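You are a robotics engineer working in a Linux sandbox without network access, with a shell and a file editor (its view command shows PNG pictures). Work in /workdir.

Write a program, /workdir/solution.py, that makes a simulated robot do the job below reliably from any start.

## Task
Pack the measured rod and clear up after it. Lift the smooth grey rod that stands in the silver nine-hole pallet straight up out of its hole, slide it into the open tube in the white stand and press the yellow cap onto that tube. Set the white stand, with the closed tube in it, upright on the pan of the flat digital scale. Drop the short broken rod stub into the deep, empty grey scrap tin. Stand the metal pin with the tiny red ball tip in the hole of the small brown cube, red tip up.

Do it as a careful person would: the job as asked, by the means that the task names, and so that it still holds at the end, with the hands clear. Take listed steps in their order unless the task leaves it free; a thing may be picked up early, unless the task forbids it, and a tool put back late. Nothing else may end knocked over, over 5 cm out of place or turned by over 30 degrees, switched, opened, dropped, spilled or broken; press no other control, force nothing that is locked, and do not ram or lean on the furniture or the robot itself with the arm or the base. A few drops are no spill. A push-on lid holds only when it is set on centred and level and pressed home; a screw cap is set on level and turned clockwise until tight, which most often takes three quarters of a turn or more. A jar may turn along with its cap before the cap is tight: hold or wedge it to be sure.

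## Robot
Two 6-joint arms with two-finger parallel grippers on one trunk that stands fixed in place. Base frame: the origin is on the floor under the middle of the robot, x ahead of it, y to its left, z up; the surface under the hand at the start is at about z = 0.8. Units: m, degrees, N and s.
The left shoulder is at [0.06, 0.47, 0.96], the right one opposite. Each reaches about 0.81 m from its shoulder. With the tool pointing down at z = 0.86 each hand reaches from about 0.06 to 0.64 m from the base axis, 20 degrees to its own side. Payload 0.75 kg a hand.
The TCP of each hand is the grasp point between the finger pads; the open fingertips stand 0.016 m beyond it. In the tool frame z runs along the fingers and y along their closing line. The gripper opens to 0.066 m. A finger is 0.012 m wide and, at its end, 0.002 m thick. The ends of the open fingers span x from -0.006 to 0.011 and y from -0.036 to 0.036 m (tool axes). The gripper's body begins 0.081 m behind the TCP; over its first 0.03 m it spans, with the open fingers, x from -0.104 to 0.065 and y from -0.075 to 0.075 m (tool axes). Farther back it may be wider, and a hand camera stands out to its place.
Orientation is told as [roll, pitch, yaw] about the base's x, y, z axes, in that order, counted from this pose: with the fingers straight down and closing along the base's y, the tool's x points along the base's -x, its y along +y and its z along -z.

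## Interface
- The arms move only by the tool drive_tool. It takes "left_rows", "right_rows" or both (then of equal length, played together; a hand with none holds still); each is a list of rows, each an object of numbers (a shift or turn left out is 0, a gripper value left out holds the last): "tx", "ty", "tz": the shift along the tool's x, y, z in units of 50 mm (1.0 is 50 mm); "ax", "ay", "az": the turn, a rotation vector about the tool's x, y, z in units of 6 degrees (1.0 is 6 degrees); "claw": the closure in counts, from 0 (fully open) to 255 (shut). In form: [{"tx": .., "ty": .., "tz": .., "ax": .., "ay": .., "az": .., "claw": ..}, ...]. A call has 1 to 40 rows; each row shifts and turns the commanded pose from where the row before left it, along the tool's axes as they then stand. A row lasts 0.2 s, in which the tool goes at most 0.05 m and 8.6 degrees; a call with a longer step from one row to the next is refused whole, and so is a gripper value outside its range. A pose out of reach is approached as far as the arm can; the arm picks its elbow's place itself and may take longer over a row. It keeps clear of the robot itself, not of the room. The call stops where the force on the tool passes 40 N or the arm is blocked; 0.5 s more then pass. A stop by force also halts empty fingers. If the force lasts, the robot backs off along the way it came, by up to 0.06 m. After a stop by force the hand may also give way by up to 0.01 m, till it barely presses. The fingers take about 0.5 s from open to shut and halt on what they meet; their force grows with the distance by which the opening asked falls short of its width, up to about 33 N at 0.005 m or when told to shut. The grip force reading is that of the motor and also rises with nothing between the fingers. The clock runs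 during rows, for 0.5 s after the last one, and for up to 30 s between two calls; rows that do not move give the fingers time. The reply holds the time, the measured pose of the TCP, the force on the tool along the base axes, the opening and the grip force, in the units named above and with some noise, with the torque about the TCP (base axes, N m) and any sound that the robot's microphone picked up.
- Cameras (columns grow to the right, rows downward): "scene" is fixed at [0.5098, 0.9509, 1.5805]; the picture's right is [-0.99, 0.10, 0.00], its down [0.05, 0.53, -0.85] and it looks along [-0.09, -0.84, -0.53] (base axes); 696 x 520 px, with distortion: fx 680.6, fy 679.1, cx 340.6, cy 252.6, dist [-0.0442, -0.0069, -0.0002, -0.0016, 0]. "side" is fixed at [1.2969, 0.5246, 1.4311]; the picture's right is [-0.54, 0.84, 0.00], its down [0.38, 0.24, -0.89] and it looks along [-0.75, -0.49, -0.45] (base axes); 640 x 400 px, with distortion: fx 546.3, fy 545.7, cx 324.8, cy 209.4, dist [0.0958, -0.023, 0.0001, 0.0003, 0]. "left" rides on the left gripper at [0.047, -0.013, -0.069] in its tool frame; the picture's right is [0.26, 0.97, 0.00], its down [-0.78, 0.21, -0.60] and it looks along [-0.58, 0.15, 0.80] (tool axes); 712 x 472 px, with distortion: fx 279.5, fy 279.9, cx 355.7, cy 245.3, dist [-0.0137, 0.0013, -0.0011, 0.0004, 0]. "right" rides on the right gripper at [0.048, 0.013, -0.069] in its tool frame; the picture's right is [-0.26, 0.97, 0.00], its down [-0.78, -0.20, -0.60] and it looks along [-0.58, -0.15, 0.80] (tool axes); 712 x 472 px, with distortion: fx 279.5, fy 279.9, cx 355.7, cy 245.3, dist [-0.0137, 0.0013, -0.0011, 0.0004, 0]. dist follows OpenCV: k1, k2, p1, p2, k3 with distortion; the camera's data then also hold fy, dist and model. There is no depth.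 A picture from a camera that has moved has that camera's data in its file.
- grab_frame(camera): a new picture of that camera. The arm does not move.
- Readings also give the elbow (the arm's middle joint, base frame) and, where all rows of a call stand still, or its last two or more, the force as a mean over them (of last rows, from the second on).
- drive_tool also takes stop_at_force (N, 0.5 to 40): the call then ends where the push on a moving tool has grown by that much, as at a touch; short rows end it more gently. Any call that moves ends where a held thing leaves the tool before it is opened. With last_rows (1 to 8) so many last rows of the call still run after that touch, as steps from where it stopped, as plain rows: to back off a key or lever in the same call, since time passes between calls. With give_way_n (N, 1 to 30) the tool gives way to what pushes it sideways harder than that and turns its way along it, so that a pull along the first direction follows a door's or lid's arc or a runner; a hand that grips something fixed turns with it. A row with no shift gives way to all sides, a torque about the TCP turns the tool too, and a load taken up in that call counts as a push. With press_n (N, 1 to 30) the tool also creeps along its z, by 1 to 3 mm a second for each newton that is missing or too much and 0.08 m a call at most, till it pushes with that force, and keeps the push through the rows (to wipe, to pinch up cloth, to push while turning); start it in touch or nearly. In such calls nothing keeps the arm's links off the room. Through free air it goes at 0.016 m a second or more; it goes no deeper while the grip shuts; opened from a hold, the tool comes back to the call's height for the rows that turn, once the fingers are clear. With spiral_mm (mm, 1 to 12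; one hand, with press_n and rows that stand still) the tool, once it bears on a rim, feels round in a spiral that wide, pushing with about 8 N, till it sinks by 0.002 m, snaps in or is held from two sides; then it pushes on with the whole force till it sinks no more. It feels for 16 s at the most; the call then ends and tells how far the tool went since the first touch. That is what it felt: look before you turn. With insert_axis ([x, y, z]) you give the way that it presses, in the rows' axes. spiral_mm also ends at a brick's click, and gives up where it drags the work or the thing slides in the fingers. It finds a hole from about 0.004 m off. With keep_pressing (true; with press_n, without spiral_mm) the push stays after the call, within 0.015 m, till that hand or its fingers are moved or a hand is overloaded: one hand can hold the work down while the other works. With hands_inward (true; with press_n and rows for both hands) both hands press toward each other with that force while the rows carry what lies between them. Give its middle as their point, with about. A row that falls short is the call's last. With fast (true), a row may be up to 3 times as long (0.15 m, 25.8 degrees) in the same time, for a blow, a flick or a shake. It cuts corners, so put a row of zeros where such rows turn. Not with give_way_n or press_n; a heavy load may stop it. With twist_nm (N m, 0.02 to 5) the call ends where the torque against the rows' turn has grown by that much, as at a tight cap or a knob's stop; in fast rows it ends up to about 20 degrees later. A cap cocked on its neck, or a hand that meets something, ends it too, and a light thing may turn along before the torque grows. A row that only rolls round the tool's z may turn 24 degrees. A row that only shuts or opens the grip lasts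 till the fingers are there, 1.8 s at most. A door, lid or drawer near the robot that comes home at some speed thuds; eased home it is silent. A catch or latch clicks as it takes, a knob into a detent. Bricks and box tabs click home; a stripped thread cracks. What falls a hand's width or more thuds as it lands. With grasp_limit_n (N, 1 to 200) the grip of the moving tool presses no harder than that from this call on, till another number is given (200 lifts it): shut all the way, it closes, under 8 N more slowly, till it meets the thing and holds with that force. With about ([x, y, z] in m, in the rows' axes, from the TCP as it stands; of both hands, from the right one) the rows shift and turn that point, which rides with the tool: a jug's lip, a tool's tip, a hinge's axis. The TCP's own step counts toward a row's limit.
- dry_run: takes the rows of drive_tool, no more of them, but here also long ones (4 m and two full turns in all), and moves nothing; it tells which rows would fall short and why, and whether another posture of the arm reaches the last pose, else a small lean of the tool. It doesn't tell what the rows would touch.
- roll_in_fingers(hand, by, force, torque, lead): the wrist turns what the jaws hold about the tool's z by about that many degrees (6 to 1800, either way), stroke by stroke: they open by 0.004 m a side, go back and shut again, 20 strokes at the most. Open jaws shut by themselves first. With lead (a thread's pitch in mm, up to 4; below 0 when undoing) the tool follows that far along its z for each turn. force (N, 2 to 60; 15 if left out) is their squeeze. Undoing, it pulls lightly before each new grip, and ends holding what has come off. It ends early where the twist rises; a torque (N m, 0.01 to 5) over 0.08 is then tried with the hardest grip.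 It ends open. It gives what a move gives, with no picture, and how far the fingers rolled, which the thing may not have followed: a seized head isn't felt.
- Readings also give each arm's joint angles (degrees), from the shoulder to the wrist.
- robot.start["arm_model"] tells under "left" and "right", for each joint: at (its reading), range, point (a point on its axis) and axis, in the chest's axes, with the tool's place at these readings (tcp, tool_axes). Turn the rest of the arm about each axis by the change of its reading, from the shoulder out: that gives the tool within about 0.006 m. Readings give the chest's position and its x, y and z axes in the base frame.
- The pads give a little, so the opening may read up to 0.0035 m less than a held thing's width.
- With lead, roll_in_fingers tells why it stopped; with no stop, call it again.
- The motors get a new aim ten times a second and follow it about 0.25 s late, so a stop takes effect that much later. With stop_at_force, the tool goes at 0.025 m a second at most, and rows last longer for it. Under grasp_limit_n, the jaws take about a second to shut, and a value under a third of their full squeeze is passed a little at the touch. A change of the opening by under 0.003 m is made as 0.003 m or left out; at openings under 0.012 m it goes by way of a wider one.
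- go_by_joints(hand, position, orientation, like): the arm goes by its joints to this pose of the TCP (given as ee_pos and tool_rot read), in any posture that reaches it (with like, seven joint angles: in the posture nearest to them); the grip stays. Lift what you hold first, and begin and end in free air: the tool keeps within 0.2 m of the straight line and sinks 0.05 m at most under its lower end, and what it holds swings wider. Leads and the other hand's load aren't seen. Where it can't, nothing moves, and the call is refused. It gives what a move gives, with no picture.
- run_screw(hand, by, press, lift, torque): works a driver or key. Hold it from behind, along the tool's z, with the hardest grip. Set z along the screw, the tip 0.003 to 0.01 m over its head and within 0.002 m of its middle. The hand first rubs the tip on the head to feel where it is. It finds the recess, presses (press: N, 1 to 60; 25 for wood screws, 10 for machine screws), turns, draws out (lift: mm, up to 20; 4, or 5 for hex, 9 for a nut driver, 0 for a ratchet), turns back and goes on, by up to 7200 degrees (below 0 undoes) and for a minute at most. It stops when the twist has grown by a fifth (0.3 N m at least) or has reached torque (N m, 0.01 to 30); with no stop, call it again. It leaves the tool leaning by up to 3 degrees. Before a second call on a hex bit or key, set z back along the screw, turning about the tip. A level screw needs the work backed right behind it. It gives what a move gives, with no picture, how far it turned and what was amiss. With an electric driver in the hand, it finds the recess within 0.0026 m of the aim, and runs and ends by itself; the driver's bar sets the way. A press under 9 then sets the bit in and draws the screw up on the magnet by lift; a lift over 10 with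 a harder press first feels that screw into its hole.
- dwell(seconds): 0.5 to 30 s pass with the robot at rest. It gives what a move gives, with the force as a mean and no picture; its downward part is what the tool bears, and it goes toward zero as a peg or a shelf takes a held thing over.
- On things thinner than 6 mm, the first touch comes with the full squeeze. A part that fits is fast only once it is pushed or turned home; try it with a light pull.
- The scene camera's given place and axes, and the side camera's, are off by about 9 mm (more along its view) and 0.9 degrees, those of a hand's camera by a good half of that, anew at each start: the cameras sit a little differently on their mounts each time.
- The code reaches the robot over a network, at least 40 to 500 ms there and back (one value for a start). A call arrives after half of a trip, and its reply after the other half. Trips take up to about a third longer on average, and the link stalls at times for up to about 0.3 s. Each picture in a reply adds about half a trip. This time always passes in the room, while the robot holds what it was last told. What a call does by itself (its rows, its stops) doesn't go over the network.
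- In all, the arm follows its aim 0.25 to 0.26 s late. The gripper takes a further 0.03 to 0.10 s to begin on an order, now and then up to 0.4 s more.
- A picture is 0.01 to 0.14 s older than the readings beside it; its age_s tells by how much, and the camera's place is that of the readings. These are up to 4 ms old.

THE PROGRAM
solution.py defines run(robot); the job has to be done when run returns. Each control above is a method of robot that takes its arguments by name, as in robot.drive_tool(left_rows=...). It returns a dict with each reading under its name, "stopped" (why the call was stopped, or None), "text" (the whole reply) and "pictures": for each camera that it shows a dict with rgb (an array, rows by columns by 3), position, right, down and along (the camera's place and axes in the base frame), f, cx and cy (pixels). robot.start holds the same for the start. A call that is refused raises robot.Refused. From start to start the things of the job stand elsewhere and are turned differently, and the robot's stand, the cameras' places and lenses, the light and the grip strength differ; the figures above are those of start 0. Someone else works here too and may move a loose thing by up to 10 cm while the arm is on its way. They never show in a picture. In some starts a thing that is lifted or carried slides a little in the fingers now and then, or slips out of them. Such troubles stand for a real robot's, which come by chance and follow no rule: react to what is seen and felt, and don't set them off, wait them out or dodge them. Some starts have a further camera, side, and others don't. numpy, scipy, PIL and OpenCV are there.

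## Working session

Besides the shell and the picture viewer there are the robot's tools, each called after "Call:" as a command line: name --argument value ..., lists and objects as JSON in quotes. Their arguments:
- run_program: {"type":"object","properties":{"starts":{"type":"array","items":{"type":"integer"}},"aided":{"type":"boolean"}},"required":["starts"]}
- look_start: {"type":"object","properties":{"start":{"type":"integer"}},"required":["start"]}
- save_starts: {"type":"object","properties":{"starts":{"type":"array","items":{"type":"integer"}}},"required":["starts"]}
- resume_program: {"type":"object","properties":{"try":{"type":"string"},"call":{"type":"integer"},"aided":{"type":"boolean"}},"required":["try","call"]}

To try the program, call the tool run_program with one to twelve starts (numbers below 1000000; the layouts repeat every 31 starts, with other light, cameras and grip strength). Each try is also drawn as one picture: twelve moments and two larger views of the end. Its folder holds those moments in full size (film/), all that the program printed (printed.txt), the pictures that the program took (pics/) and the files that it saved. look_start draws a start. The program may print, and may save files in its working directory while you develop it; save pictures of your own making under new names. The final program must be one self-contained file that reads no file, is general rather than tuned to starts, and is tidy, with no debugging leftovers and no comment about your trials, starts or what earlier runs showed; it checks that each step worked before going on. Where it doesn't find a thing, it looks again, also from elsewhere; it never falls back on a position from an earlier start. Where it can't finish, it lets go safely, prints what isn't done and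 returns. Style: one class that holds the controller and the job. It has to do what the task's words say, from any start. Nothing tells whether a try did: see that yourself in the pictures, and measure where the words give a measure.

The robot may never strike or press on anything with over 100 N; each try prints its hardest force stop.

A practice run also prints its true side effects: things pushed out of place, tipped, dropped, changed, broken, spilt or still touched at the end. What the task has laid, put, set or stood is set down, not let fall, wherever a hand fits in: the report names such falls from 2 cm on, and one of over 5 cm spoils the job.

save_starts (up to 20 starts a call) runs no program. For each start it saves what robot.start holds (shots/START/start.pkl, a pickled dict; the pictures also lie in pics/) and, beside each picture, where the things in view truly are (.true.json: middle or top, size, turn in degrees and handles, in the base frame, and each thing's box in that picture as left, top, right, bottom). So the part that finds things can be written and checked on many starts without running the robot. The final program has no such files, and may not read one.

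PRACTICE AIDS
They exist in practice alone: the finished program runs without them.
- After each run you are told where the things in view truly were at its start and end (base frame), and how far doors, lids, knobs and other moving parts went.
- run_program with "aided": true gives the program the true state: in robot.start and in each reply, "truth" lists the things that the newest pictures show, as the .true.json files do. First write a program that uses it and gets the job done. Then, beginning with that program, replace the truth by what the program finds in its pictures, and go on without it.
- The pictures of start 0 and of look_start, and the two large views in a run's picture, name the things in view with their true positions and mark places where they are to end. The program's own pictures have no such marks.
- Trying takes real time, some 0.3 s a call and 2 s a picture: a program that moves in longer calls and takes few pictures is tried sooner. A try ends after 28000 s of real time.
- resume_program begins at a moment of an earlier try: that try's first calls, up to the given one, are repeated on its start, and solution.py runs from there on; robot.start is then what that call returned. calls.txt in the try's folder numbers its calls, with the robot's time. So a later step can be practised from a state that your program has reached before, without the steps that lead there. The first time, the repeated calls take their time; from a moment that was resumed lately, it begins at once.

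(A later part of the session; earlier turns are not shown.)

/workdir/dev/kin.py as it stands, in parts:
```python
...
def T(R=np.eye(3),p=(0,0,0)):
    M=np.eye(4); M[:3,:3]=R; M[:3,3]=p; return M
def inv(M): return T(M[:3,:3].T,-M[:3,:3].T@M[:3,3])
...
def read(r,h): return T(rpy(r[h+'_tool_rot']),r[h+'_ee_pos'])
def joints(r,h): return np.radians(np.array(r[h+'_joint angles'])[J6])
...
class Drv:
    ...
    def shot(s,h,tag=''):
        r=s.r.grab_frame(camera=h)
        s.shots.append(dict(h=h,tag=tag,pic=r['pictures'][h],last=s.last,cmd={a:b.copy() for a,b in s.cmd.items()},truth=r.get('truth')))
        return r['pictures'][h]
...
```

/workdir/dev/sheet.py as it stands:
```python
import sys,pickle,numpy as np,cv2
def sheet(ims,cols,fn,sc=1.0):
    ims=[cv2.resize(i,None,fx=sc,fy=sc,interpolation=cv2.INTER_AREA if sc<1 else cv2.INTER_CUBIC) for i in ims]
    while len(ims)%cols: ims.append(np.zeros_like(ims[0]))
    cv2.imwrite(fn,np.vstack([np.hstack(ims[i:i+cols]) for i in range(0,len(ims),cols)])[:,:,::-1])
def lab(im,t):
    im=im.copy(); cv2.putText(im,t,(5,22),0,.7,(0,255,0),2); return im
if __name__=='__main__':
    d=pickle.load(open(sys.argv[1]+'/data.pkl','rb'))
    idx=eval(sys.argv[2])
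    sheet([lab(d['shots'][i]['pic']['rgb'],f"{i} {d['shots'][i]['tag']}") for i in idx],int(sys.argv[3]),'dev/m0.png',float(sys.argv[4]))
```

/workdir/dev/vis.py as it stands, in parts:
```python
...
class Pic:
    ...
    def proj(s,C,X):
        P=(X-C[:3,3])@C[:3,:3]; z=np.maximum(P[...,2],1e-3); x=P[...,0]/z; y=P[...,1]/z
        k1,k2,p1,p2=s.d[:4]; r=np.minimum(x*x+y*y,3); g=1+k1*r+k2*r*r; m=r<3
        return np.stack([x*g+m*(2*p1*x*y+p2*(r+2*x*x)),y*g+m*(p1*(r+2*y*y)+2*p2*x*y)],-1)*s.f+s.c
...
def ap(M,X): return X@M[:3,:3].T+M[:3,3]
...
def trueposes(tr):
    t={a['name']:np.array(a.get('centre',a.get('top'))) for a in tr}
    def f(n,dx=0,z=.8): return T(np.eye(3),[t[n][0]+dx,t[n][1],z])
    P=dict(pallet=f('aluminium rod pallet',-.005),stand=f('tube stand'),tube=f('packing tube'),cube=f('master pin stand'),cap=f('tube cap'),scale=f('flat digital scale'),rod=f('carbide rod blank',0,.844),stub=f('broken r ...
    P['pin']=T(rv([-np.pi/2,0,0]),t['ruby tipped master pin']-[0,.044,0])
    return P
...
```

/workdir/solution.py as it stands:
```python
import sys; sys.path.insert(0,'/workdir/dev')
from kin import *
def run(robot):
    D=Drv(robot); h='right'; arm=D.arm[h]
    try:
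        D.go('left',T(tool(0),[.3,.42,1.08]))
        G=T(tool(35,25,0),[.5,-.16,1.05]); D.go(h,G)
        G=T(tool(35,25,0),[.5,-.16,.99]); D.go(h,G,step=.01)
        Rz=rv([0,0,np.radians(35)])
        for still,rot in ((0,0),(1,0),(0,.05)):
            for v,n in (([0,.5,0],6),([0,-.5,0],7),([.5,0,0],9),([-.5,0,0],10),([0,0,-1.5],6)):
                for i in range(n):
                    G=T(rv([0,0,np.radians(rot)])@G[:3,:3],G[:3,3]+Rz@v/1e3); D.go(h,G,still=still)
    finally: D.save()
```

View /workdir/dev/m0.png

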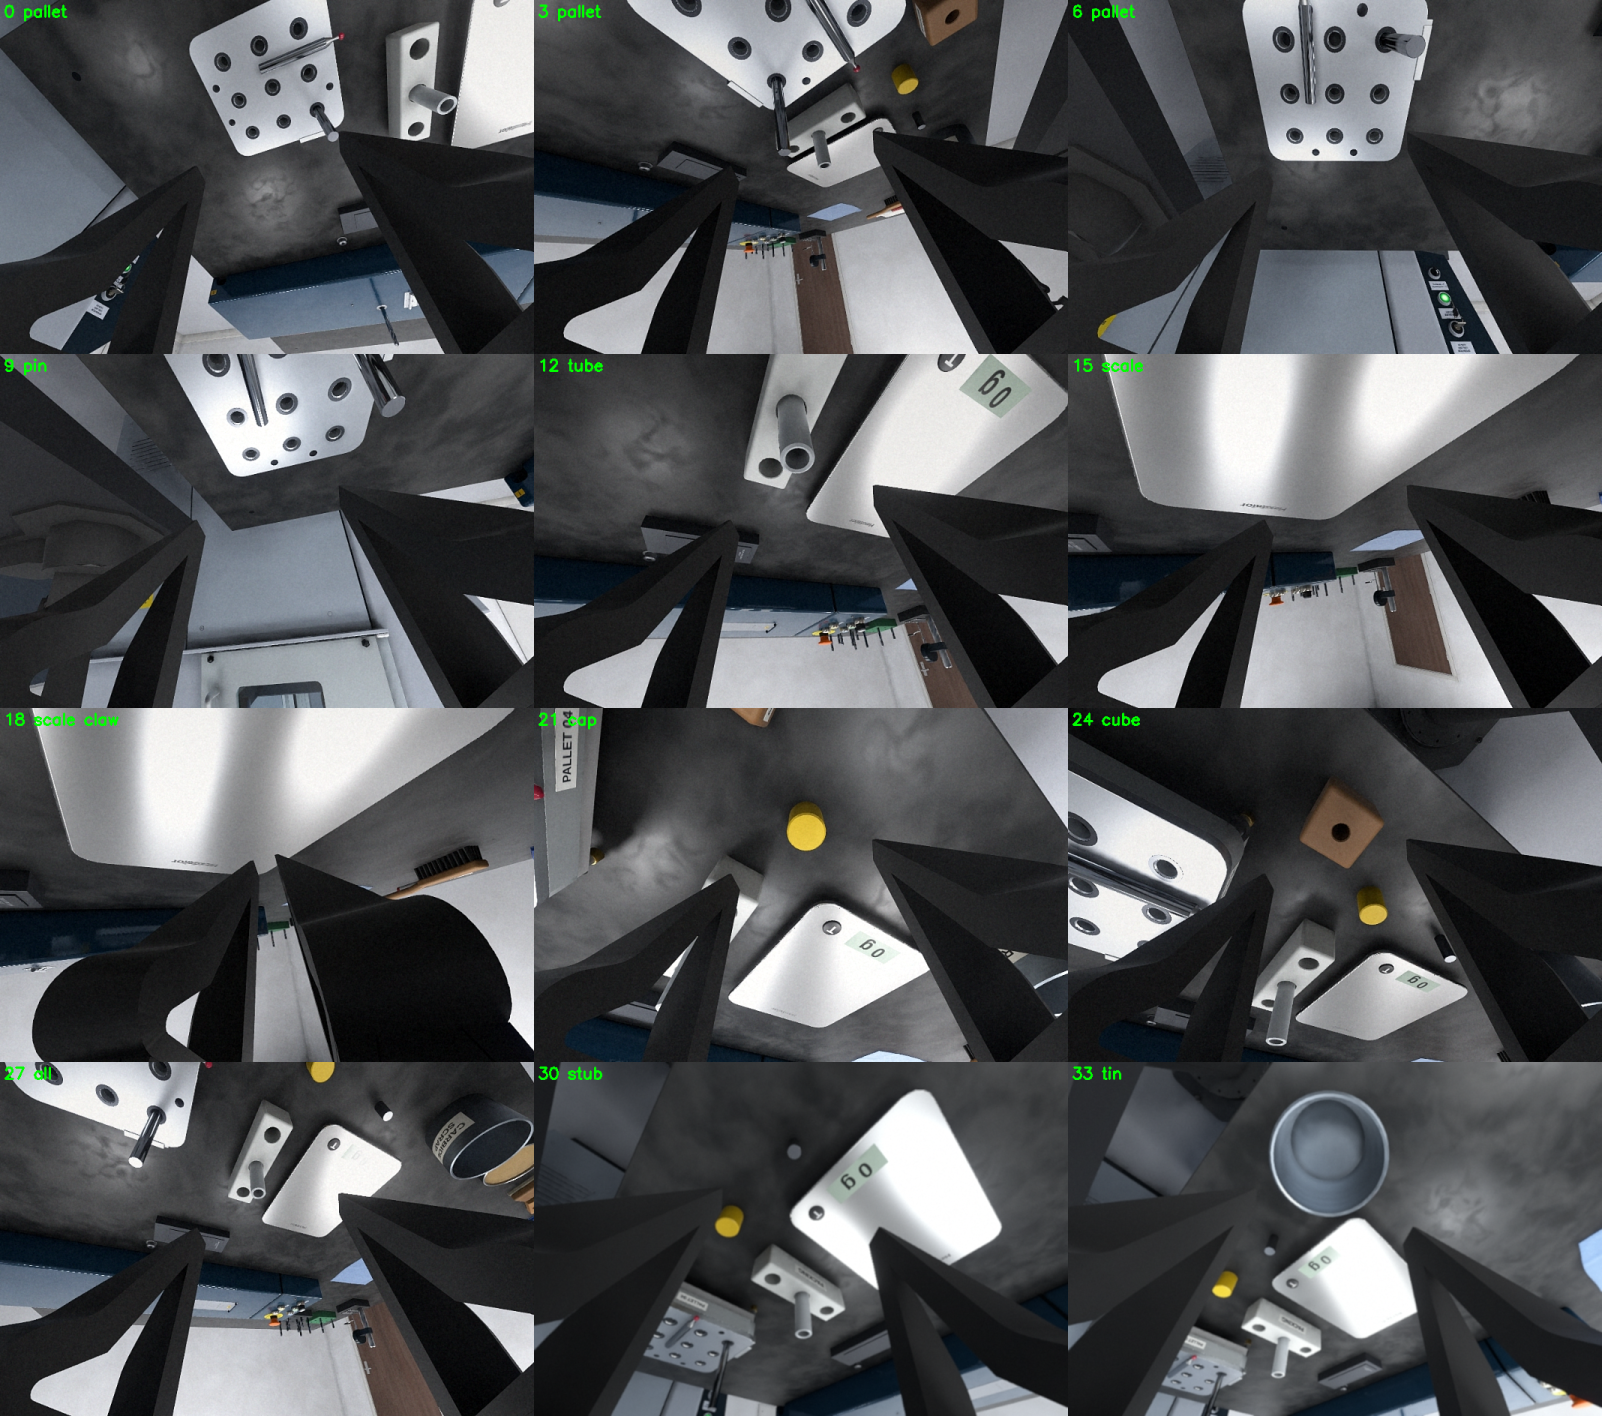

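```bash
cd /workdir && df -h . | tail -1; du -sh runs shots; ls runs/004_start22/pics | head -8; ls runs/004_start22/pics | wc -l; head -c 700 runs/004_start22/pics/$(ls runs/004_start22/pics | grep 'right.json' | sed -n 3p); echo; head -5 runs/004_start22/calls.txt | cut -c1-200; cat > dev/z.py <<'E'
import sys; sys.path.insert(0,'dev')
from vis import *
from sheet import *
ims=[]
for run in ('runs/004_start22','runs/004_start5','runs/004_start2'):
    d=pickle.load(open(run+'/data.pkl','rb')); res,masks=pickle.load(open(run+'/cams2.pkl','rb')); P=trueposes(d['start']['truth'])
    n=0
    for i,C,H,q in res:
        if i>11: break
        pic=Pic(d['shots'][i]['pic']); O=P['pin']; c=ap(inv(O),C[:3,3]); side=np.cross([0,0,1],c); side/=np.linalg.norm(side)
        u,v=np.meshgrid(np.arange(-10,100,.15),np.arange(-12,12,.15))
        X=(u[...,None]*[0,0,1]+v[...,None]*side)/1e3
        uv=pic.proj(C,ap(O,X))
        if (uv[80,[60,640]]<0).any(): continue
        im=cv2.remap(pic.rgb,uv.astype(np.float32),None,cv2.INTER_CUBIC)
        for k in range(0,91,10): cv2.line(im,(int((k+10)/.15),0),(int((k+10)/.15),15),(0,255,0))
        ims.append(lab(im,'%d %s'%(i,np.round(c*1e3).astype(int))))
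sheet(ims[:12],2,'dev/m0.png')
print(d['shots'][3]['pic']['position'],d['shots'][3]['pic']['right'],d['shots'][3]['pic'].keys())
E
python3 dev/z.py
```

```text
/dev/vda        252G  2.0G   80G   3% /
332M	runs
217M	shots
000_left.json
000_left.png
000_right.json
000_right.png
000_scene.json
000_scene.png
000_side.json
000_side.png
90
{"position": [0.3806, -0.313, 1.0756], "right": [-0.1584, 0.9873, 0.0057], "down": [0.7881, 0.123, 0.6031], "along": [0.5948, 0.1001, -0.7976], "f": 279.5, "cx": 355.7, "cy": 245.3, "fy": 279.9, "dist": [-0.0137, 0.0013, -0.0011, 0.0004, 0], "model": "radial", "age_s": 0.084}
1 3.2 s drive_tool
2 5.0 s drive_tool
3 5.1 s grab_frame
4 7.2 s drive_tool
5 7.3 s grab_frame
[ 0.4049 -0.4229  1.036 ] [-0.655   0.7443  0.131 ] dict_keys(['position', 'right', 'down', 'along', 'f', 'cx', 'cy', 'fy', 'dist', 'model', 'age_s', 'rgb'])
```

View /workdir/dev/m0.png

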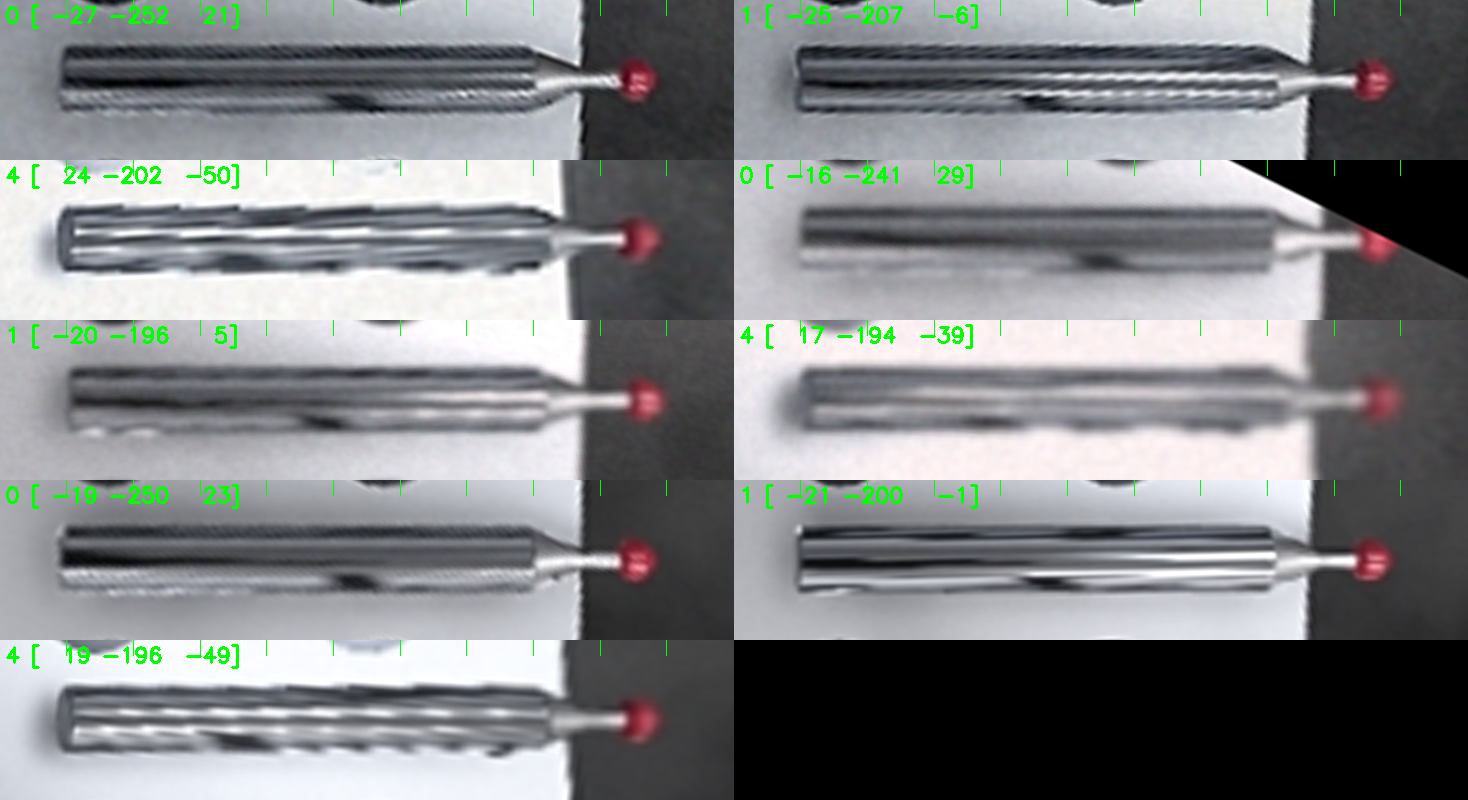

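```bash
mkdir -p /workdir/src && cd /workdir
cat > src/10_base.py <<'E'
"""Pack the measured rod and clear up after it.

The program keeps one model of the bench: a tree of poses (arm bases, joint offsets, hands, cameras
and things) with a common covariance. Every picture of a hand camera corrects that model, by fitting
the outlines of the things to the edges in the picture. So the arms are calibrated while the things
are found, and what a hand holds is measured in the fingers before it is put anywhere.

Lengths are in mm, with z counted from the bench top. Angles are in radians unless marked DEG.
"""
import copy
from types import SimpleNamespace as Record

import cv2
import numpy as np
from scipy import fft
from scipy.spatial import ConvexHull
from scipy.spatial.transform import Rotation

DEG = np.pi / 180
HANDS = ("right", "left")
BENCH_TOP = np.array([0.0, 0.0, 800.0])
UP = np.array([0.0, 0.0, 1.0])


# ---------------------------------------------------------------- poses

def frame(rotation, position=(0, 0, 0)):
    pose = np.eye(4)
    pose[:3, :3], pose[:3, 3] = rotation, position
    return pose


def shift(x=0.0, y=0.0, z=0.0):
    return frame(np.eye(3), (x, y, z))


def turn(x=0.0, y=0.0, z=0.0):
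    """The pose that turns by a rotation vector."""
    return frame(cv2.Rodrigues(np.array([x, y, z], float))[0])


def invert(pose):
    return frame(pose[:3, :3].T, -pose[:3, :3].T @ pose[:3, 3])


def carry(pose, points):
    return np.asarray(points) @ pose[:3, :3].T + pose[:3, 3]


def to_step(pose):
    """A pose as six numbers: its shift and its rotation vector."""
    return np.concatenate([pose[:3, 3], Rotation.from_matrix(pose[:3, :3]).as_rotvec()])


def from_step(step):
    return shift(*step[:3]) @ turn(*step[3:])


def adjoint(pose):
    """Takes a small step in a pose's own axes to the same step in its parent's axes."""
    result = np.zeros((6, 6))
    result[:3, :3] = result[3:, 3:] = pose[:3, :3]
    result[:3, 3:] = np.cross(pose[:3, 3], pose[:3, :3].T).T
    return result


def length(vectors):
    return np.linalg.norm(vectors, axis=-1)


def unit(vectors):
    return vectors / (np.linalg.norm(vectors, axis=-1, keepdims=True) + 1e-12)


def tilt(pose):
    """The angle between a thing's axis and the vertical."""
    return np.arccos(np.clip(pose[2, 2], -1, 1))


def pointing(heading, lean):
    """A hand that points down, with its fingers swung out by lean toward heading."""
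    return turn(z=heading) @ turn(y=np.pi - lean)


def spread(across, up, tip, spin):
    """Standard deviations of a pose, from mm and degrees."""
    return np.array([across, across, up, tip * DEG, tip * DEG, spin * DEG])


# ---------------------------------------------------------------- arms

JOINT_AXES = np.eye(3)[[2, 1, 1, 2, 1, 2]]
JOINT_LOW = np.array([-120, -60, 27, -110, 14, -168]) * DEG
JOINT_HIGH = np.array([120, 68, 150, 110, 116, 168]) * DEG


def read_pose(reply, hand):
    rotation = Rotation.from_euler("xyz", reply[hand + "_tool_rot"], degrees=True).as_matrix()
    return frame(rotation, 1000 * np.array(reply[hand + "_ee_pos"]) - BENCH_TOP) @ turn(y=np.pi)


def read_camera(shot):
    axes = np.array([shot["right"], shot["down"], shot["along"]]).T
    return frame(Rotation.from_matrix(axes).as_matrix(), 1000 * np.array(shot["position"]) - BENCH_TOP)


def read_links(start, hand):
    """The shifts that lead to each of an arm's six joints, and from the last one to the TCP."""
    model = start["arm_model"][hand]
    shoulder, elbow, wrist = 1000 * np.array(model["point"])[[1, 3, 5]]
    swing = np.array(model["axis"][0]) * model["at"][0] * DEG
    links = np.zeros((7, 3))
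    links[0] = shoulder + 1000 * np.array(start["chest position"]) - BENCH_TOP
    links[2] = (elbow - shoulder) @ (turn(*swing) @ turn(y=model["at"][1] * DEG))[:3, :3] * [1, 0, 1]
    links[3, 2] = length(wrist - elbow)
    links[6, 2] = length(1000 * np.array(model["tcp"]) - wrist)
    return links


def forward(links, joints):
    """The pose of the TCP, and the step that each joint gives it."""
    pose, steps = np.eye(4), []
    for link, axis, angle in zip(links, JOINT_AXES, joints):
        pose = pose @ shift(*link) @ turn(*axis * angle)
        steps.append(adjoint(pose)[:, 3:] @ axis)
    return pose @ shift(*links[6]), np.array(steps).T


def backward(links, pose):
    """The joint angles for a pose of the TCP; the arm is stretched toward one out of reach."""
    x, y, z = pose[:3, 3] - links[6, 2] * pose[:3, 2] - links[0]
    upper, fore, crank = length(links[2]), links[3, 2], np.arctan2(links[2, 0], links[2, 2])
    bend = np.arccos(np.clip((x * x + y * y + z * z - upper ** 2 - fore ** 2) / (2 * upper * fore), -1, 1))
    waist, elbow = np.arctan2(y, x), bend + crank
    shoulder = np.arctan2(np.hypot(x, y), z) - np.arctan2(fore * np.sin(bend), upper + fore * np.cos(bend)) - crank
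    wrist = turn(y=-shoulder - elbow) @ turn(z=-waist) @ pose
    return np.array([waist, shoulder, elbow, np.arctan2(wrist[1, 2], wrist[0, 2]), tilt(wrist),
                     np.arctan2(wrist[2, 1], -wrist[2, 0])])


def strain(joints):
    """How awkward a posture is; infinite outside the joints' working range."""
    room = np.minimum(joints - JOINT_LOW, JOINT_HIGH - joints)
    if room.min() < 0:
        return np.inf
    return 3 * np.exp(-room / (8 * DEG)).sum() + joints[3] ** 2 + 0.1 * joints[5] ** 2


E
cat > src/20_shapes.py <<'E'
# ---------------------------------------------------------------- shapes

# A tint weighs red, green and blue so that the inside of an outline comes out above its outside.
ANY = np.zeros(3)
BRIGHT = np.ones(3) / 3
DARK = -BRIGHT
YELLOW = np.array([0.5, 0.5, -1.0])
BROWN = np.array([1.0, 0.0, -1.0])
RED = np.array([1.0, -0.6, -0.4])

PALLET_TOP, PALLET_HOLE_FLOOR, PALLET_PITCH = 64.0, 44.0, 42.0
PALLET_HOLES = [(PALLET_PITCH * i, PALLET_PITCH * j) for i in (-1, 0, 1) for j in (-1, 0, 1)]
STAND_TOP, TUBE_TOP, TUBE_FLOOR = 40.0, 94.2, 9.0
CUBE_TOP, CUBE_FLOOR = 40.0, 8.0
SCALE_TOP, TIN_TOP = 18.0, 75.5
ROD_LENGTH, CAP_HEIGHT, STUB_LENGTH = 100.0, 28.2, 30.0


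def circle(radius, x=0.0, y=0.0, z=0.0, count=48):
    angles = np.arange(count) * 2 * np.pi / count
    return np.c_[x + radius * np.cos(angles), y + radius * np.sin(angles), np.full(count, z)]


def plate(half_x, half_y, radius, z):
    """A rectangle with round corners."""
    arc = circle(radius, z=z, count=24)
    corners = [(1, 1), (-1, 1), (-1, -1), (1, -1)]
    return np.vstack([np.roll(arc, -6 * i, 0)[:7] + [x * (half_x - radius), y * (half_y - radius), 0]
                      for i, (x, y) in enumerate(corners)])


def block(half_x, half_y, height, radius):
    """A box with round edges."""
    angles = np.linspace(0, 1.5, 5)
    return np.vstack([plate(half_x - inset, half_y - inset, radius - inset, z)
                      for inset, rise in zip(radius * (1 - np.cos(angles)), radius * (1 - np.sin(angles)))
                      for z in (rise, height - rise)])


def lathe(*profile):
    return np.vstack([circle(radius, z=z) for radius, z in profile])


def face(points, tint, group=0):
    """A flat outline that looks along the thing's z. Each group of outlines counts alike in a match."""
    return Record(points=points, tint=tint, group=group, above=-np.inf, planes=None)


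def solid(points, tint, group=0, above=-np.inf):
    """A convex body, whose silhouette counts from the height above on."""
    normals = np.vstack([circle(1, count=16), UP, -UP])
    return Record(points=points, tint=tint, group=group, above=above,
                  planes=np.c_[normals, (points @ normals.T).max(0)])


def outside(planes, points):
    """About how far points lie outside a convex body."""
    return (planes[:, :3] @ points.T - planes[:, 3:]).max(0)


def shape(top, period, *parts):
    """A thing with its top face at the height top. It looks the same every period degrees (0: round)."""
    skin = []
    solids = [part for part in parts if part.planes is not None]
    for part in solids:
        ticks = [np.linspace(low, high, 2 * int((high - low) / 14) + 3)
                 for low, high in zip(part.points.min(0), part.points.max(0))]
        grid = np.stack(np.meshgrid(*ticks), -1).reshape(-1, 3)
        skin.append(grid[np.abs(outside(part.planes, grid) + 1) < 2.5])
    return Record(top=top, period=period, parts=parts, solids=solids, skin=np.vstack(skin),
                  width=np.ptp(solids[0].points[:, 1]))


SHAPES = {
    "pallet": shape(PALLET_TOP, 180,
                    solid(np.vstack([plate(72, 72, 16, z) for z in (10, PALLET_TOP - 1)]), ANY, above=np.inf),
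                    face(plate(72, 72, 16, 63.9), BRIGHT),
                    *[face(circle(9.1, x, y, 64.1), DARK, 1) for x, y in PALLET_HOLES],
                    *[face(circle(4.2, x, y, 64), DARK, 1) for x in (-21, 21) for y in (-61, 61)]),
    "scale": shape(SCALE_TOP, 360,
                   solid(np.vstack([plate(109, 84, 19, z) for z in (4, SCALE_TOP - 1)]), ANY, above=np.inf),
                   face(plate(109.1, 84.15, 19, 17.3), BRIGHT),
                   face(circle(9.5, -86.4, -55, 19.1), DARK, 1)),
    "stand": shape(STAND_TOP, 180,
                   solid(block(70, 19.85, STAND_TOP, 2.8), BRIGHT, above=8),
                   *[face(circle(10.5, x, 0, STAND_TOP), DARK, 1) for x in (-50, 50)]),
    "cube": shape(CUBE_TOP, 90,
                  solid(block(19.75, 19.75, CUBE_TOP, 2.75), BROWN, above=8),
                  face(circle(5.95, z=CUBE_TOP), DARK, 1)),
    "tin": shape(TIN_TOP, 0,
                 solid(lathe((39.8, 0), (42.1, TIN_TOP)), ANY),
                 face(circle(40.1, z=TIN_TOP), DARK, 1)),
    "cap": shape(CAP_HEIGHT, 0,
                 solid(lathe((12.3, 0), (12.3, CAP_HEIGHT - 1), (11.3, CAP_HEIGHT)), YELLOW)),
    "tube": shape(TUBE_TOP, 0,
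                  solid(lathe((9.5, STAND_TOP), (9.5, TUBE_TOP)), ANY, above=45),
                  face(circle(6.55, z=TUBE_TOP), DARK, 1)),
    "rod": shape(ROD_LENGTH, 0, solid(lathe((5, 0), (5, ROD_LENGTH)), ANY)),
    "pin": shape(88, 0,
                 solid(lathe((5, 0), (5, 70), (1.5, 77)), ANY),
                 solid(lathe(*[(2.8 * np.sin(a), 85.5 - 2.8 * np.cos(a)) for a in np.linspace(0.05, 3.1, 11)]), RED, 1)),
    "stub": shape(STUB_LENGTH, 0,
                  solid(lathe((5.85, 0), (5.85, STUB_LENGTH)), ANY),
                  face(circle(5.85, z=STUB_LENGTH), ANY, 1)),
}


def hull(*sections):
    """A convex body through rectangles (z, x from, x to, y from, y to)."""
    corners = np.array([(x, y, z) for z, *sides in sections for x in sides[:2] for y in sides[2:]], float)
    return Record(points=corners, planes=np.unique(ConvexHull(corners).equations.round(6), axis=0) * [1, 1, 1, -1])


def carry_planes(pose, planes):
    normals = planes[:, :3] @ pose[:3, :3].T
    return np.c_[normals, planes[:, 3] + normals @ pose[:3, 3]]


FINGER = [hull((16, -4, 8.5, 0, 3), (-33, -14, 20, 2, 21)),
          hull((-33, -14, 20, 2, 21), (-45, -20, 31, 3, 25), (-60, -25, 33, 3, 28), (-81, -25, 33, 3, 28))]
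PALM = [hull((-81, -104, 65, -75, 75), (-140, -104, 65, -75, 75), (-220, -45, 45, -45, 45)),
        hull((-66, 38, 62, -30, 30), (-81, 33, 65, -30, 30))]


def fingers(gap):
    """The bodies of both fingers in the tool's axes."""
    sides = [np.diag([1, side, 1, 1]) @ shift(y=gap / 2) for side in (1, -1)]
    return [Record(points=carry(side, body.points), planes=carry_planes(side, body.planes))
            for side in sides for body in FINGER]


E
cat > src/30_vision.py <<'E'
# ---------------------------------------------------------------- pictures

GAMMA = 2.2
MATCH = 0.6
FIT_SLACK = np.diag(spread(0.4, 0.4, 0.3, 0.3) ** 2)


def develop(shot):
    """A picture in linear light, with its gradients, its grain and its lens."""
    rgb = shot["rgb"].astype(np.float32)
    soft = cv2.GaussianBlur(rgb, (0, 0), 1.1)
    slopes = [cv2.Sobel(soft, cv2.CV_32F, *order, scale=1 / 8) for order in ((1, 0), (0, 1))]
    return Record(soft=soft, slopes=slopes, light=cv2.GaussianBlur((rgb / 255) ** GAMMA, (0, 0), 0.6),
                  grain=1.5 + 3 * np.median(np.abs(slopes[0])), size=np.array(rgb.shape[1::-1]),
                  focal=np.array([shot["f"], shot["fy"]]), centre=np.array([shot["cx"], shot["cy"]]),
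                  distortion=shot["dist"][:4])


def project(picture, points):
    """The pixels of points given in the camera's axes."""
    x, y = np.moveaxis(points[..., :2] / np.maximum(points[..., 2:], 1), -1, 0)
    k1, k2, p1, p2 = picture.distortion
    square = np.minimum(x * x + y * y, 4)
    gain = 1 + square * (k1 + k2 * square) + 2 * (square < 4) * (p1 * y + p2 * x)
    return np.stack([x * gain + p2 * square, y * gain + p1 * square], -1) * picture.focal + picture.centre


def sample(image, pixels):
    return cv2.remap(image, pixels.astype(np.float32), None, cv2.INTER_LINEAR, borderMode=cv2.BORDER_REPLICATE)


def in_sight(picture, points, blockers):
    """Which points lie in the picture and behind none of the convex bodies (all in the camera's axes)."""
    pixels = project(picture, points)
    seen = (points[:, 2] > 20) & (pixels > 4).all(1) & (pixels < picture.size - 5).all(1)
    for planes in blockers:
        rays = points[seen] - 2 * unit(points[seen])
        rates = planes[:, :3] @ rays.T + 1e-9
        reach = planes[:, 3:] / rates
        enter = np.where(rates < 0, reach, 0).max(0, initial=0)
        seen[seen] = enter >= np.where(rates > 0, reach, 1).min(0, initial=1)
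    return seen


def outline(thing, view, spacing):
    """Marks on a thing's outlines, spacing (an angle) apart, for its pose view in the camera's axes.

    A mark is a row of point, tangent (both in the thing's axes), tint and group.
    """
    marks = [np.zeros((0, 10))]
    for part in thing.parts:
        seen = carry(view, part.points)
        ahead = seen[:, 2] > 10
        if ahead.mean() < 0.4:
            continue
        if part.planes is not None:
            flat = (1000 * seen[ahead, :2] / seen[ahead, 2:]).astype(np.float32)
            ring = part.points[ahead][cv2.convexHull(flat, returnPoints=False)[:, 0]]
        elif view[:3, 2] @ unit(seen.mean(0)) < -0.2:
            ring = part.points[::-1]
        else:
            continue
        ring = np.vstack([ring, ring[:1]])
        run = np.r_[0, np.cumsum(length(np.diff(unit(carry(view, ring)), axis=0)))]
        count = int(np.clip(run[-1] / spacing, 12, 200))
        stops = (np.arange(count) + 0.5) * run[-1] / count
        points = np.stack([np.interp(stops, run, column) for column in ring.T], 1)
        tangents = unit(np.diff(ring, axis=0)[np.searchsorted(run, stops) - 1])
        rows = np.c_[points, tangents, np.tile([*part.tint, part.group], (count, 1))]
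        marks.append(rows[points[:, 2] >= part.above])
    return np.vstack(marks)


def lay(picture, marks, view):
    """The marks' pixels, their outward normals, and how far a step of the thing moves them along these."""
    points = carry(view, marks[:, :3])
    pixels = project(picture, points)
    along = unit(project(picture, carry(view, marks[:, :3] + 0.01 * marks[:, 3:6])) - pixels)
    normals = along[:, ::-1] * [1, -1]
    across = normals * picture.focal / points[:, 2:]
    pull = np.c_[across, -(across * points[:, :2]).sum(1) / points[:, 2]] @ view[:3, :3]
    return pixels, normals, np.c_[pull, np.cross(marks[:, :3], pull)]


def contrast(marks, falls):
    """The strength of each mark's kind of edge, from the colours' outward falls (mark, place, colour)."""
    tints = marks[:, None, 6:9]
    return np.where(tints.any(2), (falls * tints).sum(2), np.sqrt((falls ** 2).mean(2)))


def slide(picture, marks, pixels, normals, reach):
    """The shift in the picture, up to reach pixels, that lays most marks on edges."""
    some = slice(None, None, 1 + len(marks) // 150)
    marks, pixels, normals = marks[some], pixels[some], normals[some].astype(np.float32)
    ticks = np.linspace(-reach, reach, 2 * int(min(reach, 20)) + 1)
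    shifts = np.stack(np.meshgrid(ticks, ticks), -1).reshape(-1, 2)
    right, down = (sample(slope, pixels[:, None] + shifts) for slope in picture.slopes)
    x, y = normals.T[:, :, None, None]
    across = contrast(marks, -right * x - down * y).clip(0) ** 2
    along = contrast(marks, right * y - down * x) ** 2
    score = (across / (across + 4 * along + picture.grain ** 2)).mean(0)
    return shifts[np.argmax(score * (1 - 0.15 * (length(shifts) / reach) ** 2))]


def edges(picture, marks, pixels, normals, reach):
    """For each mark: how far out its edge lies, how clear it is (0 to 1), and how much brighter inside."""
    ticks = np.arange(-np.ceil(reach) - 1, np.ceil(reach) + 1.1, 0.5)
    lines = pixels[:, None] + ticks[:, None] * normals[:, None]
    beside = (normals[:, ::-1] * [1, -1])[:, None]
    light = sum(sample(picture.light, lines + side * beside) for side in (-1, 0, 1)) / 3
    to_grey = 255 / GAMMA * (light.mean((1, 2), keepdims=True) + 1e-3) ** (1 / GAMMA - 1)
    strength = contrast(marks, (light[:, :-2] - light[:, 2:]) * to_grey)
    inner, middle, outer = strength[:, :-2], strength[:, 1:-1], strength[:, 2:]
    peaks = (middle >= inner) & (middle > outer) & (middle > picture.grain)
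    best = (peaks * np.sqrt(np.abs(middle)) * np.exp(-0.8 * (ticks[2:-2] / reach) ** 2)).argmax(1)
    at = np.arange(len(marks)), best
    found = peaks.any(1)
    offsets = ticks[best + 2] + (inner[at] - outer[at]) / np.minimum(inner[at] - 2 * middle[at] + outer[at], -1e-6) / 4
    within, without = light[:, :-4][at].mean(1), light[:, 4:][at].mean(1)
    return found * offsets, found * np.clip(middle[at] / 15, 0, 1), (within - without) / (within + without + 1e-3)


def fit_outline(picture, marks, believed, doubt):
    """Move a thing from its believed pose, whose covariance is doubt, until its marks lie on edges.

    Gives the pose, what the edges alone tell of it (weight and pull), and the share of marks matched.
    A seventh unknown takes up the glare that makes bright things look larger.
    """
    prior = np.zeros((7, 7))
    prior[:6, :6], prior[6, 6] = np.linalg.inv(doubt), 1 / 0.4 ** 2
    view = believed
    pixels, normals, slopes = lay(picture, marks, view)
    blur = np.sqrt(np.percentile(((slopes @ doubt) * slopes).sum(1), 90))
    if blur > 1.2:
        offsets = normals @ slide(picture, marks, pixels, normals, min(3 * blur, 45))
        view = view @ from_step(np.linalg.solve(slopes.T @ slopes / 20 + prior[:6, :6], slopes.T @ offsets / 20))
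    trust = min(1, 25 / len(marks)) / 0.3 ** 2
    for reach in np.r_[np.geomspace(np.clip(blur, 3, 7), 2, 4), 2]:
        pixels, normals, slopes = lay(picture, marks, view)
        offsets, clear, glare = edges(picture, marks, pixels, normals, reach)
        slopes = np.c_[slopes, glare]
        back = np.r_[to_step(invert(view) @ believed), 0]
        step = np.zeros(7)
        for width in (0.6, 0.4, 0.3, 0.3):
            weighted = slopes.T * trust * clear / (1 + ((offsets - slopes @ step) / (width * reach)) ** 2)
            weight, pull = weighted @ slopes, weighted @ offsets
            step = np.linalg.solve(weight + prior, pull + prior @ back)
        last, view = view, view @ from_step(step[:6])
    right, down = (sample(slope, (pixels + offsets[:, None] * normals)[:, None]) for slope in picture.slopes)
    x, y = normals.T[:, :, None, None]
    straight = contrast(marks, -right * x - down * y) > 1.5 * np.abs(contrast(marks, right * y - down * x))
    matched = (clear > 0) & straight[:, 0] & (np.abs(offsets - slopes @ step) < 0.8 + 0.2 * length(slopes[:, :3]))
    counts = np.bincount(marks[:, 9].astype(int))
    shares = np.bincount(marks[:, 9].astype(int), matched) / np.maximum(counts, 1)
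    leak = weight[:6, 6] / (weight[6, 6] + prior[6, 6])
    return Record(view=last, weight=weight[:6, :6] - np.outer(leak, weight[6, :6]), pull=pull[:6] - leak * pull[6],
                  match=np.average(shares, weights=np.minimum(counts, 12)), surprise=back @ prior @ back, blur=blur)


def edge_map(picture, points, tint):
    """Edges at a grid of points (camera's axes), as complex numbers that hold twice their direction."""
    colours = sample(picture.soft, project(picture, points))
    if tint.min() < 0 < tint.max():
        colours = (colours @ tint)[..., None]
    along_x, along_y = np.gradient(colours, axis=(0, 1))
    slopes = along_x + 1j * along_y
    return (slopes ** 2).mean(2) / ((np.abs(slopes) ** 2).mean(2) + picture.grain ** 2)


def best_places(field, cell, marks, yaws, count):
    """Where marks seen from above fit an edge map best: rows of score, cell indices and yaw."""
    size = [fft.next_fast_len(side) for side in field.shape]
    spectrum = fft.fft2(field.astype(np.complex64), size)
    points, normals = (marks[:, 0] + 1j * marks[:, 1]) / cell, marks[:, 4] - 1j * marks[:, 3]
    groups = marks[:, 9].astype(int)
    weights = 1 / np.sqrt(np.bincount(groups)[groups])
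    best, best_yaw = np.zeros(size, np.float32), np.zeros(size)
    for yaw in yaws:
        turned = points * np.exp(1j * yaw)
        template = np.zeros(size, np.complex64)
        np.add.at(template, (np.rint(turned.real).astype(int), np.rint(turned.imag).astype(int)),
                  weights / weights.sum() * (normals * np.exp(1j * yaw)) ** 2)
        score = fft.ifft2(spectrum * fft.fft2(template).conj()).real
        best_yaw[score > best] = yaw
        best = np.maximum(best, score)
    rows, columns = np.nonzero((best == cv2.dilate(best, np.ones((9, 9)))) & (best > 0.05))
    places = np.c_[best[rows, columns], rows, columns, best_yaw[rows, columns]]
    return places[np.argsort(-places[:, 0])[:count]]


E
python3 - <<'E'
import pickle,numpy as np
src=''.join(open('/workdir/src/'+f).read() for f in('10_base.py','20_shapes.py','30_vision.py')); exec(src)
np.set_printoptions(precision=2,suppress=True,linewidth=170)
d=pickle.load(open('/workdir/runs/004_start22/data.pkl','rb'))
for h in HANDS:
    L=read_links(d['start'],h); print(L[[0,2,3,6]].ravel())
    M=[]
    for s in d['shots']:
        if s['h']!=h: continue
        P=read_pose(s['last'],h); q=backward(L,P)
        M.append(np.r_[np.abs(q/DEG)-np.abs(np.array(s['last'][h+'_joint angles'])[[0,1,3,4,5,6]]),np.abs(forward(L,q)[0]-P).max(),to_step(invert(P)@read_camera(s['pic']))/[1,1,1,DEG,DEG,DEG]])
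    print(np.mean(M,0),'\n',np.std(M,0)); print(to_step(invert(read_pose(d['start'],h))@read_camera(d['start']['pictures'][h]))/[1,1,1,DEG,DEG,DEG])
print({k:len(v.skin) for k,v in SHAPES.items()})
print([round(float(develop(pickle.load(open(f'/workdir/shots/{i}/start.pkl','rb'))['pictures']['right']).grain),1) for i in range(40)])
E
```

```text
[  60.1  -469.9   159.8    59.6     0.    299.98    0.      0.    299.97    0.      0.    199.81]
[  0.    -0.04   0.05   0.01  -0.01   0.02   0.    48.14  12.26 -69.76 -25.65 -33.34 100.83] 
 [0.03 0.06 0.09 0.06 0.08 0.07 0.   0.58 0.36 0.34 0.06 0.06 0.04]
[ 48.14  12.   -69.63 -25.61 -33.34 100.86]
[ 60.1  470.1  159.8   59.55   0.   299.98   0.     0.   300.03   0.     0.   199.82]
[  0.01  -0.04   0.03  -0.    -0.04  -0.01   0.    48.83 -12.06 -69.59 -31.09 -23.96  72.46] 
 [0.03 0.14 0.26 0.05 0.17 0.09 0.   0.23 0.17 0.27 0.04 0.04 0.03]
[ 48.24 -11.34 -69.19 -31.14 -23.92  72.48]
{'pallet': 1594, 'scale': 1866, 'stand': 602, 'cube': 218, 'tin': 794, 'cap': 102, 'tube': 154, 'rod': 70, 'pin': 81, 'stub': 30}
[2.6, 2.5, 2.4, 2.7, 3.2, 3.0, 2.4, 2.6, 3.0, 2.7, 2.3, 3.3, 2.7, 3.3, 2.8, 2.5, 2.6, 2.9, 2.5, 2.5, 2.5, 2.6, 3.3, 2.8, 3.1, 2.8, 2.6, 3.0, 2.6, 2.7, 2.8, 2.4, 3.3, 3.0, 2.9, 2.6, 2.5, 2.5, 2.9, 2.5]
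```

```bash
cd /workdir && python3 - <<'E'
import pickle,numpy as np
src=''.join(open('/workdir/src/'+f).read() for f in('10_base.py',)); exec(src)
np.set_printoptions(precision=2,suppress=True,linewidth=170)
U=[1,1,1,DEG,DEG,DEG]
for h in HANDS:
    M=[]
    for i in range(40):
        s=pickle.load(open(f'/workdir/shots/{i}/start.pkl','rb'))
        tcp=1000*np.array(s['arm_model'][h]['tcp'])+[0,0,160]; P=read_pose(s,h); C=read_camera(s['pictures'][h])
        M.append(np.r_[to_step(invert(P)@C)/U,P[:3,3]-tcp,(C[:3,3]-tcp)@P[:3,:3]])
    print(np.mean(M,0),'\n',np.std(M,0))
for run in (22,5):
  d=pickle.load(open(f'/workdir/runs/004_start{run}/data.pkl','rb'))
  h='right'; L=read_links(d['start'],h)
  for s in d['shots'][:24]:
    P=read_pose(s['last'],h); F=forward(L,np.array(s['last'][h+'_joint angles'])[[0,1,3,4,5,6]]*DEG)[0]; C=read_camera(s['pic'])
    c=C[:3,3]-P[:3,:3]@[48,12.7,-69.3]
    print(s['last']['t'],'read-fk',(P-F)[:3,3],'cam-fk',c-F[:3,3],'cam-read',c-P[:3,3])
E
```

```text
[ 47.85  12.7  -69.5  -25.68 -33.37 100.8   -0.06  -0.06  -0.01  47.91  12.65 -69.49] 
 [0.67 0.59 0.29 0.06 0.06 0.06 0.11 0.11 0.11 0.7  0.62 0.27]
[ 47.7  -12.63 -69.16 -31.17 -23.97  72.45   0.03  -0.07   0.01  47.67 -12.7  -69.17] 
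 [1.06 0.73 0.58 0.06 0.05 0.05 0.11 0.11 0.08 1.06 0.72 0.58]
5.0 read-fk [ 0.11 -0.23  0.38] cam-fk [-0.2  -1.21  0.77] cam-read [-0.31 -0.97  0.39]
7.2 read-fk [-0.19 -0.3   0.32] cam-fk [-0.01 -0.97  0.88] cam-read [ 0.18 -0.66  0.56]
9.3 read-fk [-0.13  0.02  0.54] cam-fk [-0.39 -0.91  0.88] cam-read [-0.26 -0.93  0.34]
11.9 read-fk [-0.1   0.39  0.66] cam-fk [-0.55 -0.68  0.93] cam-read [-0.44 -1.08  0.27]
14.9 read-fk [0.14 0.31 0.83] cam-fk [-0.39 -0.52  0.91] cam-read [-0.52 -0.83  0.08]
20.5 read-fk [-0.25 -0.08 -0.02] cam-fk [-0.4  -1.38  0.68] cam-read [-0.15 -1.3   0.7 ]
23.6 read-fk [ 0.   -0.32  0.06] cam-fk [ 0.05 -1.33  0.29] cam-read [ 0.05 -1.01  0.23]
26.1 read-fk [-0.27  0.19  0.6 ] cam-fk [-0.75 -0.91  1.  ] cam-read [-0.49 -1.1   0.4 ]
27.8 read-fk [-0.36 -0.01 -0.02] cam-fk [-0.58 -0.88  0.46] cam-read [-0.22 -0.87  0.48]
29.6 read-fk [ 0.01 -0.03  0.68] cam-fk [-0.54 -0.95  0.81] cam-read [-0.55 -0.92  0.13]
34.8 read-fk [-0.42  0.19  0.3 ] cam-fk [-0.44 -0.76  0.8 ] cam-read [-0.01 -0.95  0.5 ]
36.9 read-fk [-0.35 -0.08 -0.51] cam-fk [-0.51 -0.83  0.21] cam-read [-0.17 -0.75  0.72]
38.7 read-fk [-0.29 -0.53 -0.56] cam-fk [-0.51 -1.17 -0.12] cam-read [-0.21 -0.64  0.44]
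41.1 read-fk [-0.01 -0.44  0.22] cam-fk [-0.28 -1.47  0.71] cam-read [-0.27 -1.03  0.49]
43.7 read-fk [-0.49 -0.23 -0.18] cam-fk [-0.75 -0.87  0.56] cam-read [-0.26 -0.64  0.74]
45.4 read-fk [ 0.38 -0.53  0.63] cam-fk [ 0.17 -1.21  1.06] cam-read [-0.21 -0.68  0.43]
46.6 read-fk [-0.24  0.17  0.47] cam-fk [-0.53 -0.59  0.84] cam-read [-0.28 -0.75  0.37]
47.8 read-fk [-0.48 -0.09  0.23] cam-fk [-0.77 -0.74  0.4 ] cam-read [-0.28 -0.65  0.17]
48.9 read-fk [-0.37  0.25  0.44] cam-fk [-0.65 -0.4   0.61] cam-read [-0.28 -0.65  0.17]
52.5 read-fk [-0.32  0.11  1.04] cam-fk [-0.73 -0.53  1.29] cam-read [-0.41 -0.64  0.26]
55.1 read-fk [ 0.17 -0.25  0.62] cam-fk [ 0.01 -1.16  1.06] cam-read [-0.16 -0.9   0.44]
57.1 read-fk [0.04 0.02 0.02] cam-fk [-0.26 -0.83  0.08] cam-read [-0.3  -0.85  0.06]
60.4 read-fk [ 0.08 -0.05  0.19] cam-fk [-0.04 -0.9   0.53] cam-read [-0.12 -0.85  0.35]
63.6 read-fk [-0.52 -0.37  0.04] cam-fk [-0.87 -0.99  0.2 ] cam-read [-0.35 -0.62  0.15]
6.2 read-fk [0.18 0.38 0.25] cam-fk [ 1.41 -0.01  0.57] cam-read [ 1.23 -0.4   0.32]
8.9 read-fk [-0.21 -0.37  0.07] cam-fk [ 1.08 -0.54  0.23] cam-read [ 1.29 -0.16  0.16]
11.6 read-fk [-0.11  0.18 -0.33] cam-fk [ 0.86  0.02 -0.02] cam-read [ 0.96 -0.16  0.31]
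14.8 read-fk [-0.37  0.19 -0.76] cam-fk [ 0.98  0.1  -0.12] cam-read [ 1.35 -0.08  0.64]
18.4 read-fk [-0.01  0.16  0.31] cam-fk [1.21 0.36 0.78] cam-read [1.22 0.2  0.47]
24.7 read-fk [-0.18  0.23  0.21] cam-fk [ 0.93 -0.2   0.9 ] cam-read [ 1.11 -0.43  0.69]
28.5 read-fk [ 0.15 -0.15 -0.29] cam-fk [ 1.31 -0.8   0.12] cam-read [ 1.16 -0.64  0.41]
31.4 read-fk [-0.31  0.14 -0.16] cam-fk [0.62 0.04 0.25] cam-read [ 0.93 -0.1   0.41]
33.8 read-fk [-0.2  -0.1   0.07] cam-fk [ 0.61 -0.3   0.62] cam-read [ 0.8  -0.2   0.56]
36.1 read-fk [-0.03 -0.18  0.36] cam-fk [ 0.99 -0.69  1.  ] cam-read [ 1.02 -0.52  0.64]
41.8 read-fk [-0.02 -0.48 -0.56] cam-fk [ 1.2  -0.51 -0.33] cam-read [ 1.23 -0.03  0.23]
44.6 read-fk [ 0.11 -0.14 -0.21] cam-fk [ 1.08 -0.22  0.29] cam-read [ 0.97 -0.09  0.5 ]
47.0 read-fk [ 0.31 -0.45  0.31] cam-fk [ 1.3  -0.54  0.59] cam-read [ 0.99 -0.09  0.28]
50.0 read-fk [ 0.23 -0.25  0.4 ] cam-fk [ 1.17 -0.41  0.7 ] cam-read [ 0.94 -0.16  0.31]
53.3 read-fk [-0.33 -0.12 -0.53] cam-fk [ 1.13 -0.31  0.04] cam-read [ 1.45 -0.2   0.57]
55.6 read-fk [-0.01 -0.02 -0.16] cam-fk [ 0.96 -0.13 -0.08] cam-read [ 0.97 -0.11  0.09]
57.3 read-fk [ 0.3  -0.47  0.16] cam-fk [ 1.12 -0.64  0.6 ] cam-read [ 0.83 -0.17  0.44]
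59.1 read-fk [ 0.28 -0.13  0.03] cam-fk [ 1.07 -0.28  0.18] cam-read [ 0.79 -0.15  0.15]
60.8 read-fk [ 0.06 -0.24 -0.88] cam-fk [ 0.86 -0.86 -0.4 ] cam-read [ 0.8  -0.61  0.48]
64.9 read-fk [ 0.2  -0.09  0.54] cam-fk [ 1.25 -0.06  1.16] cam-read [1.05 0.03 0.61]
68.0 read-fk [-0.    0.13 -0.16] cam-fk [ 1.   -0.41  0.09] cam-read [ 1.   -0.55  0.25]
70.7 read-fk [-0.09  0.26 -0.29] cam-fk [ 0.91 -0.2  -0.42] cam-read [ 1.   -0.46 -0.13]
74.6 read-fk [ 0.19 -0.03  0.27] cam-fk [ 1.35 -0.14  0.82] cam-read [ 1.16 -0.11  0.54]
78.3 read-fk [-0.18 -0.3   0.04] cam-fk [ 1.17 -0.41  0.33] cam-read [ 1.35 -0.11  0.29]
```

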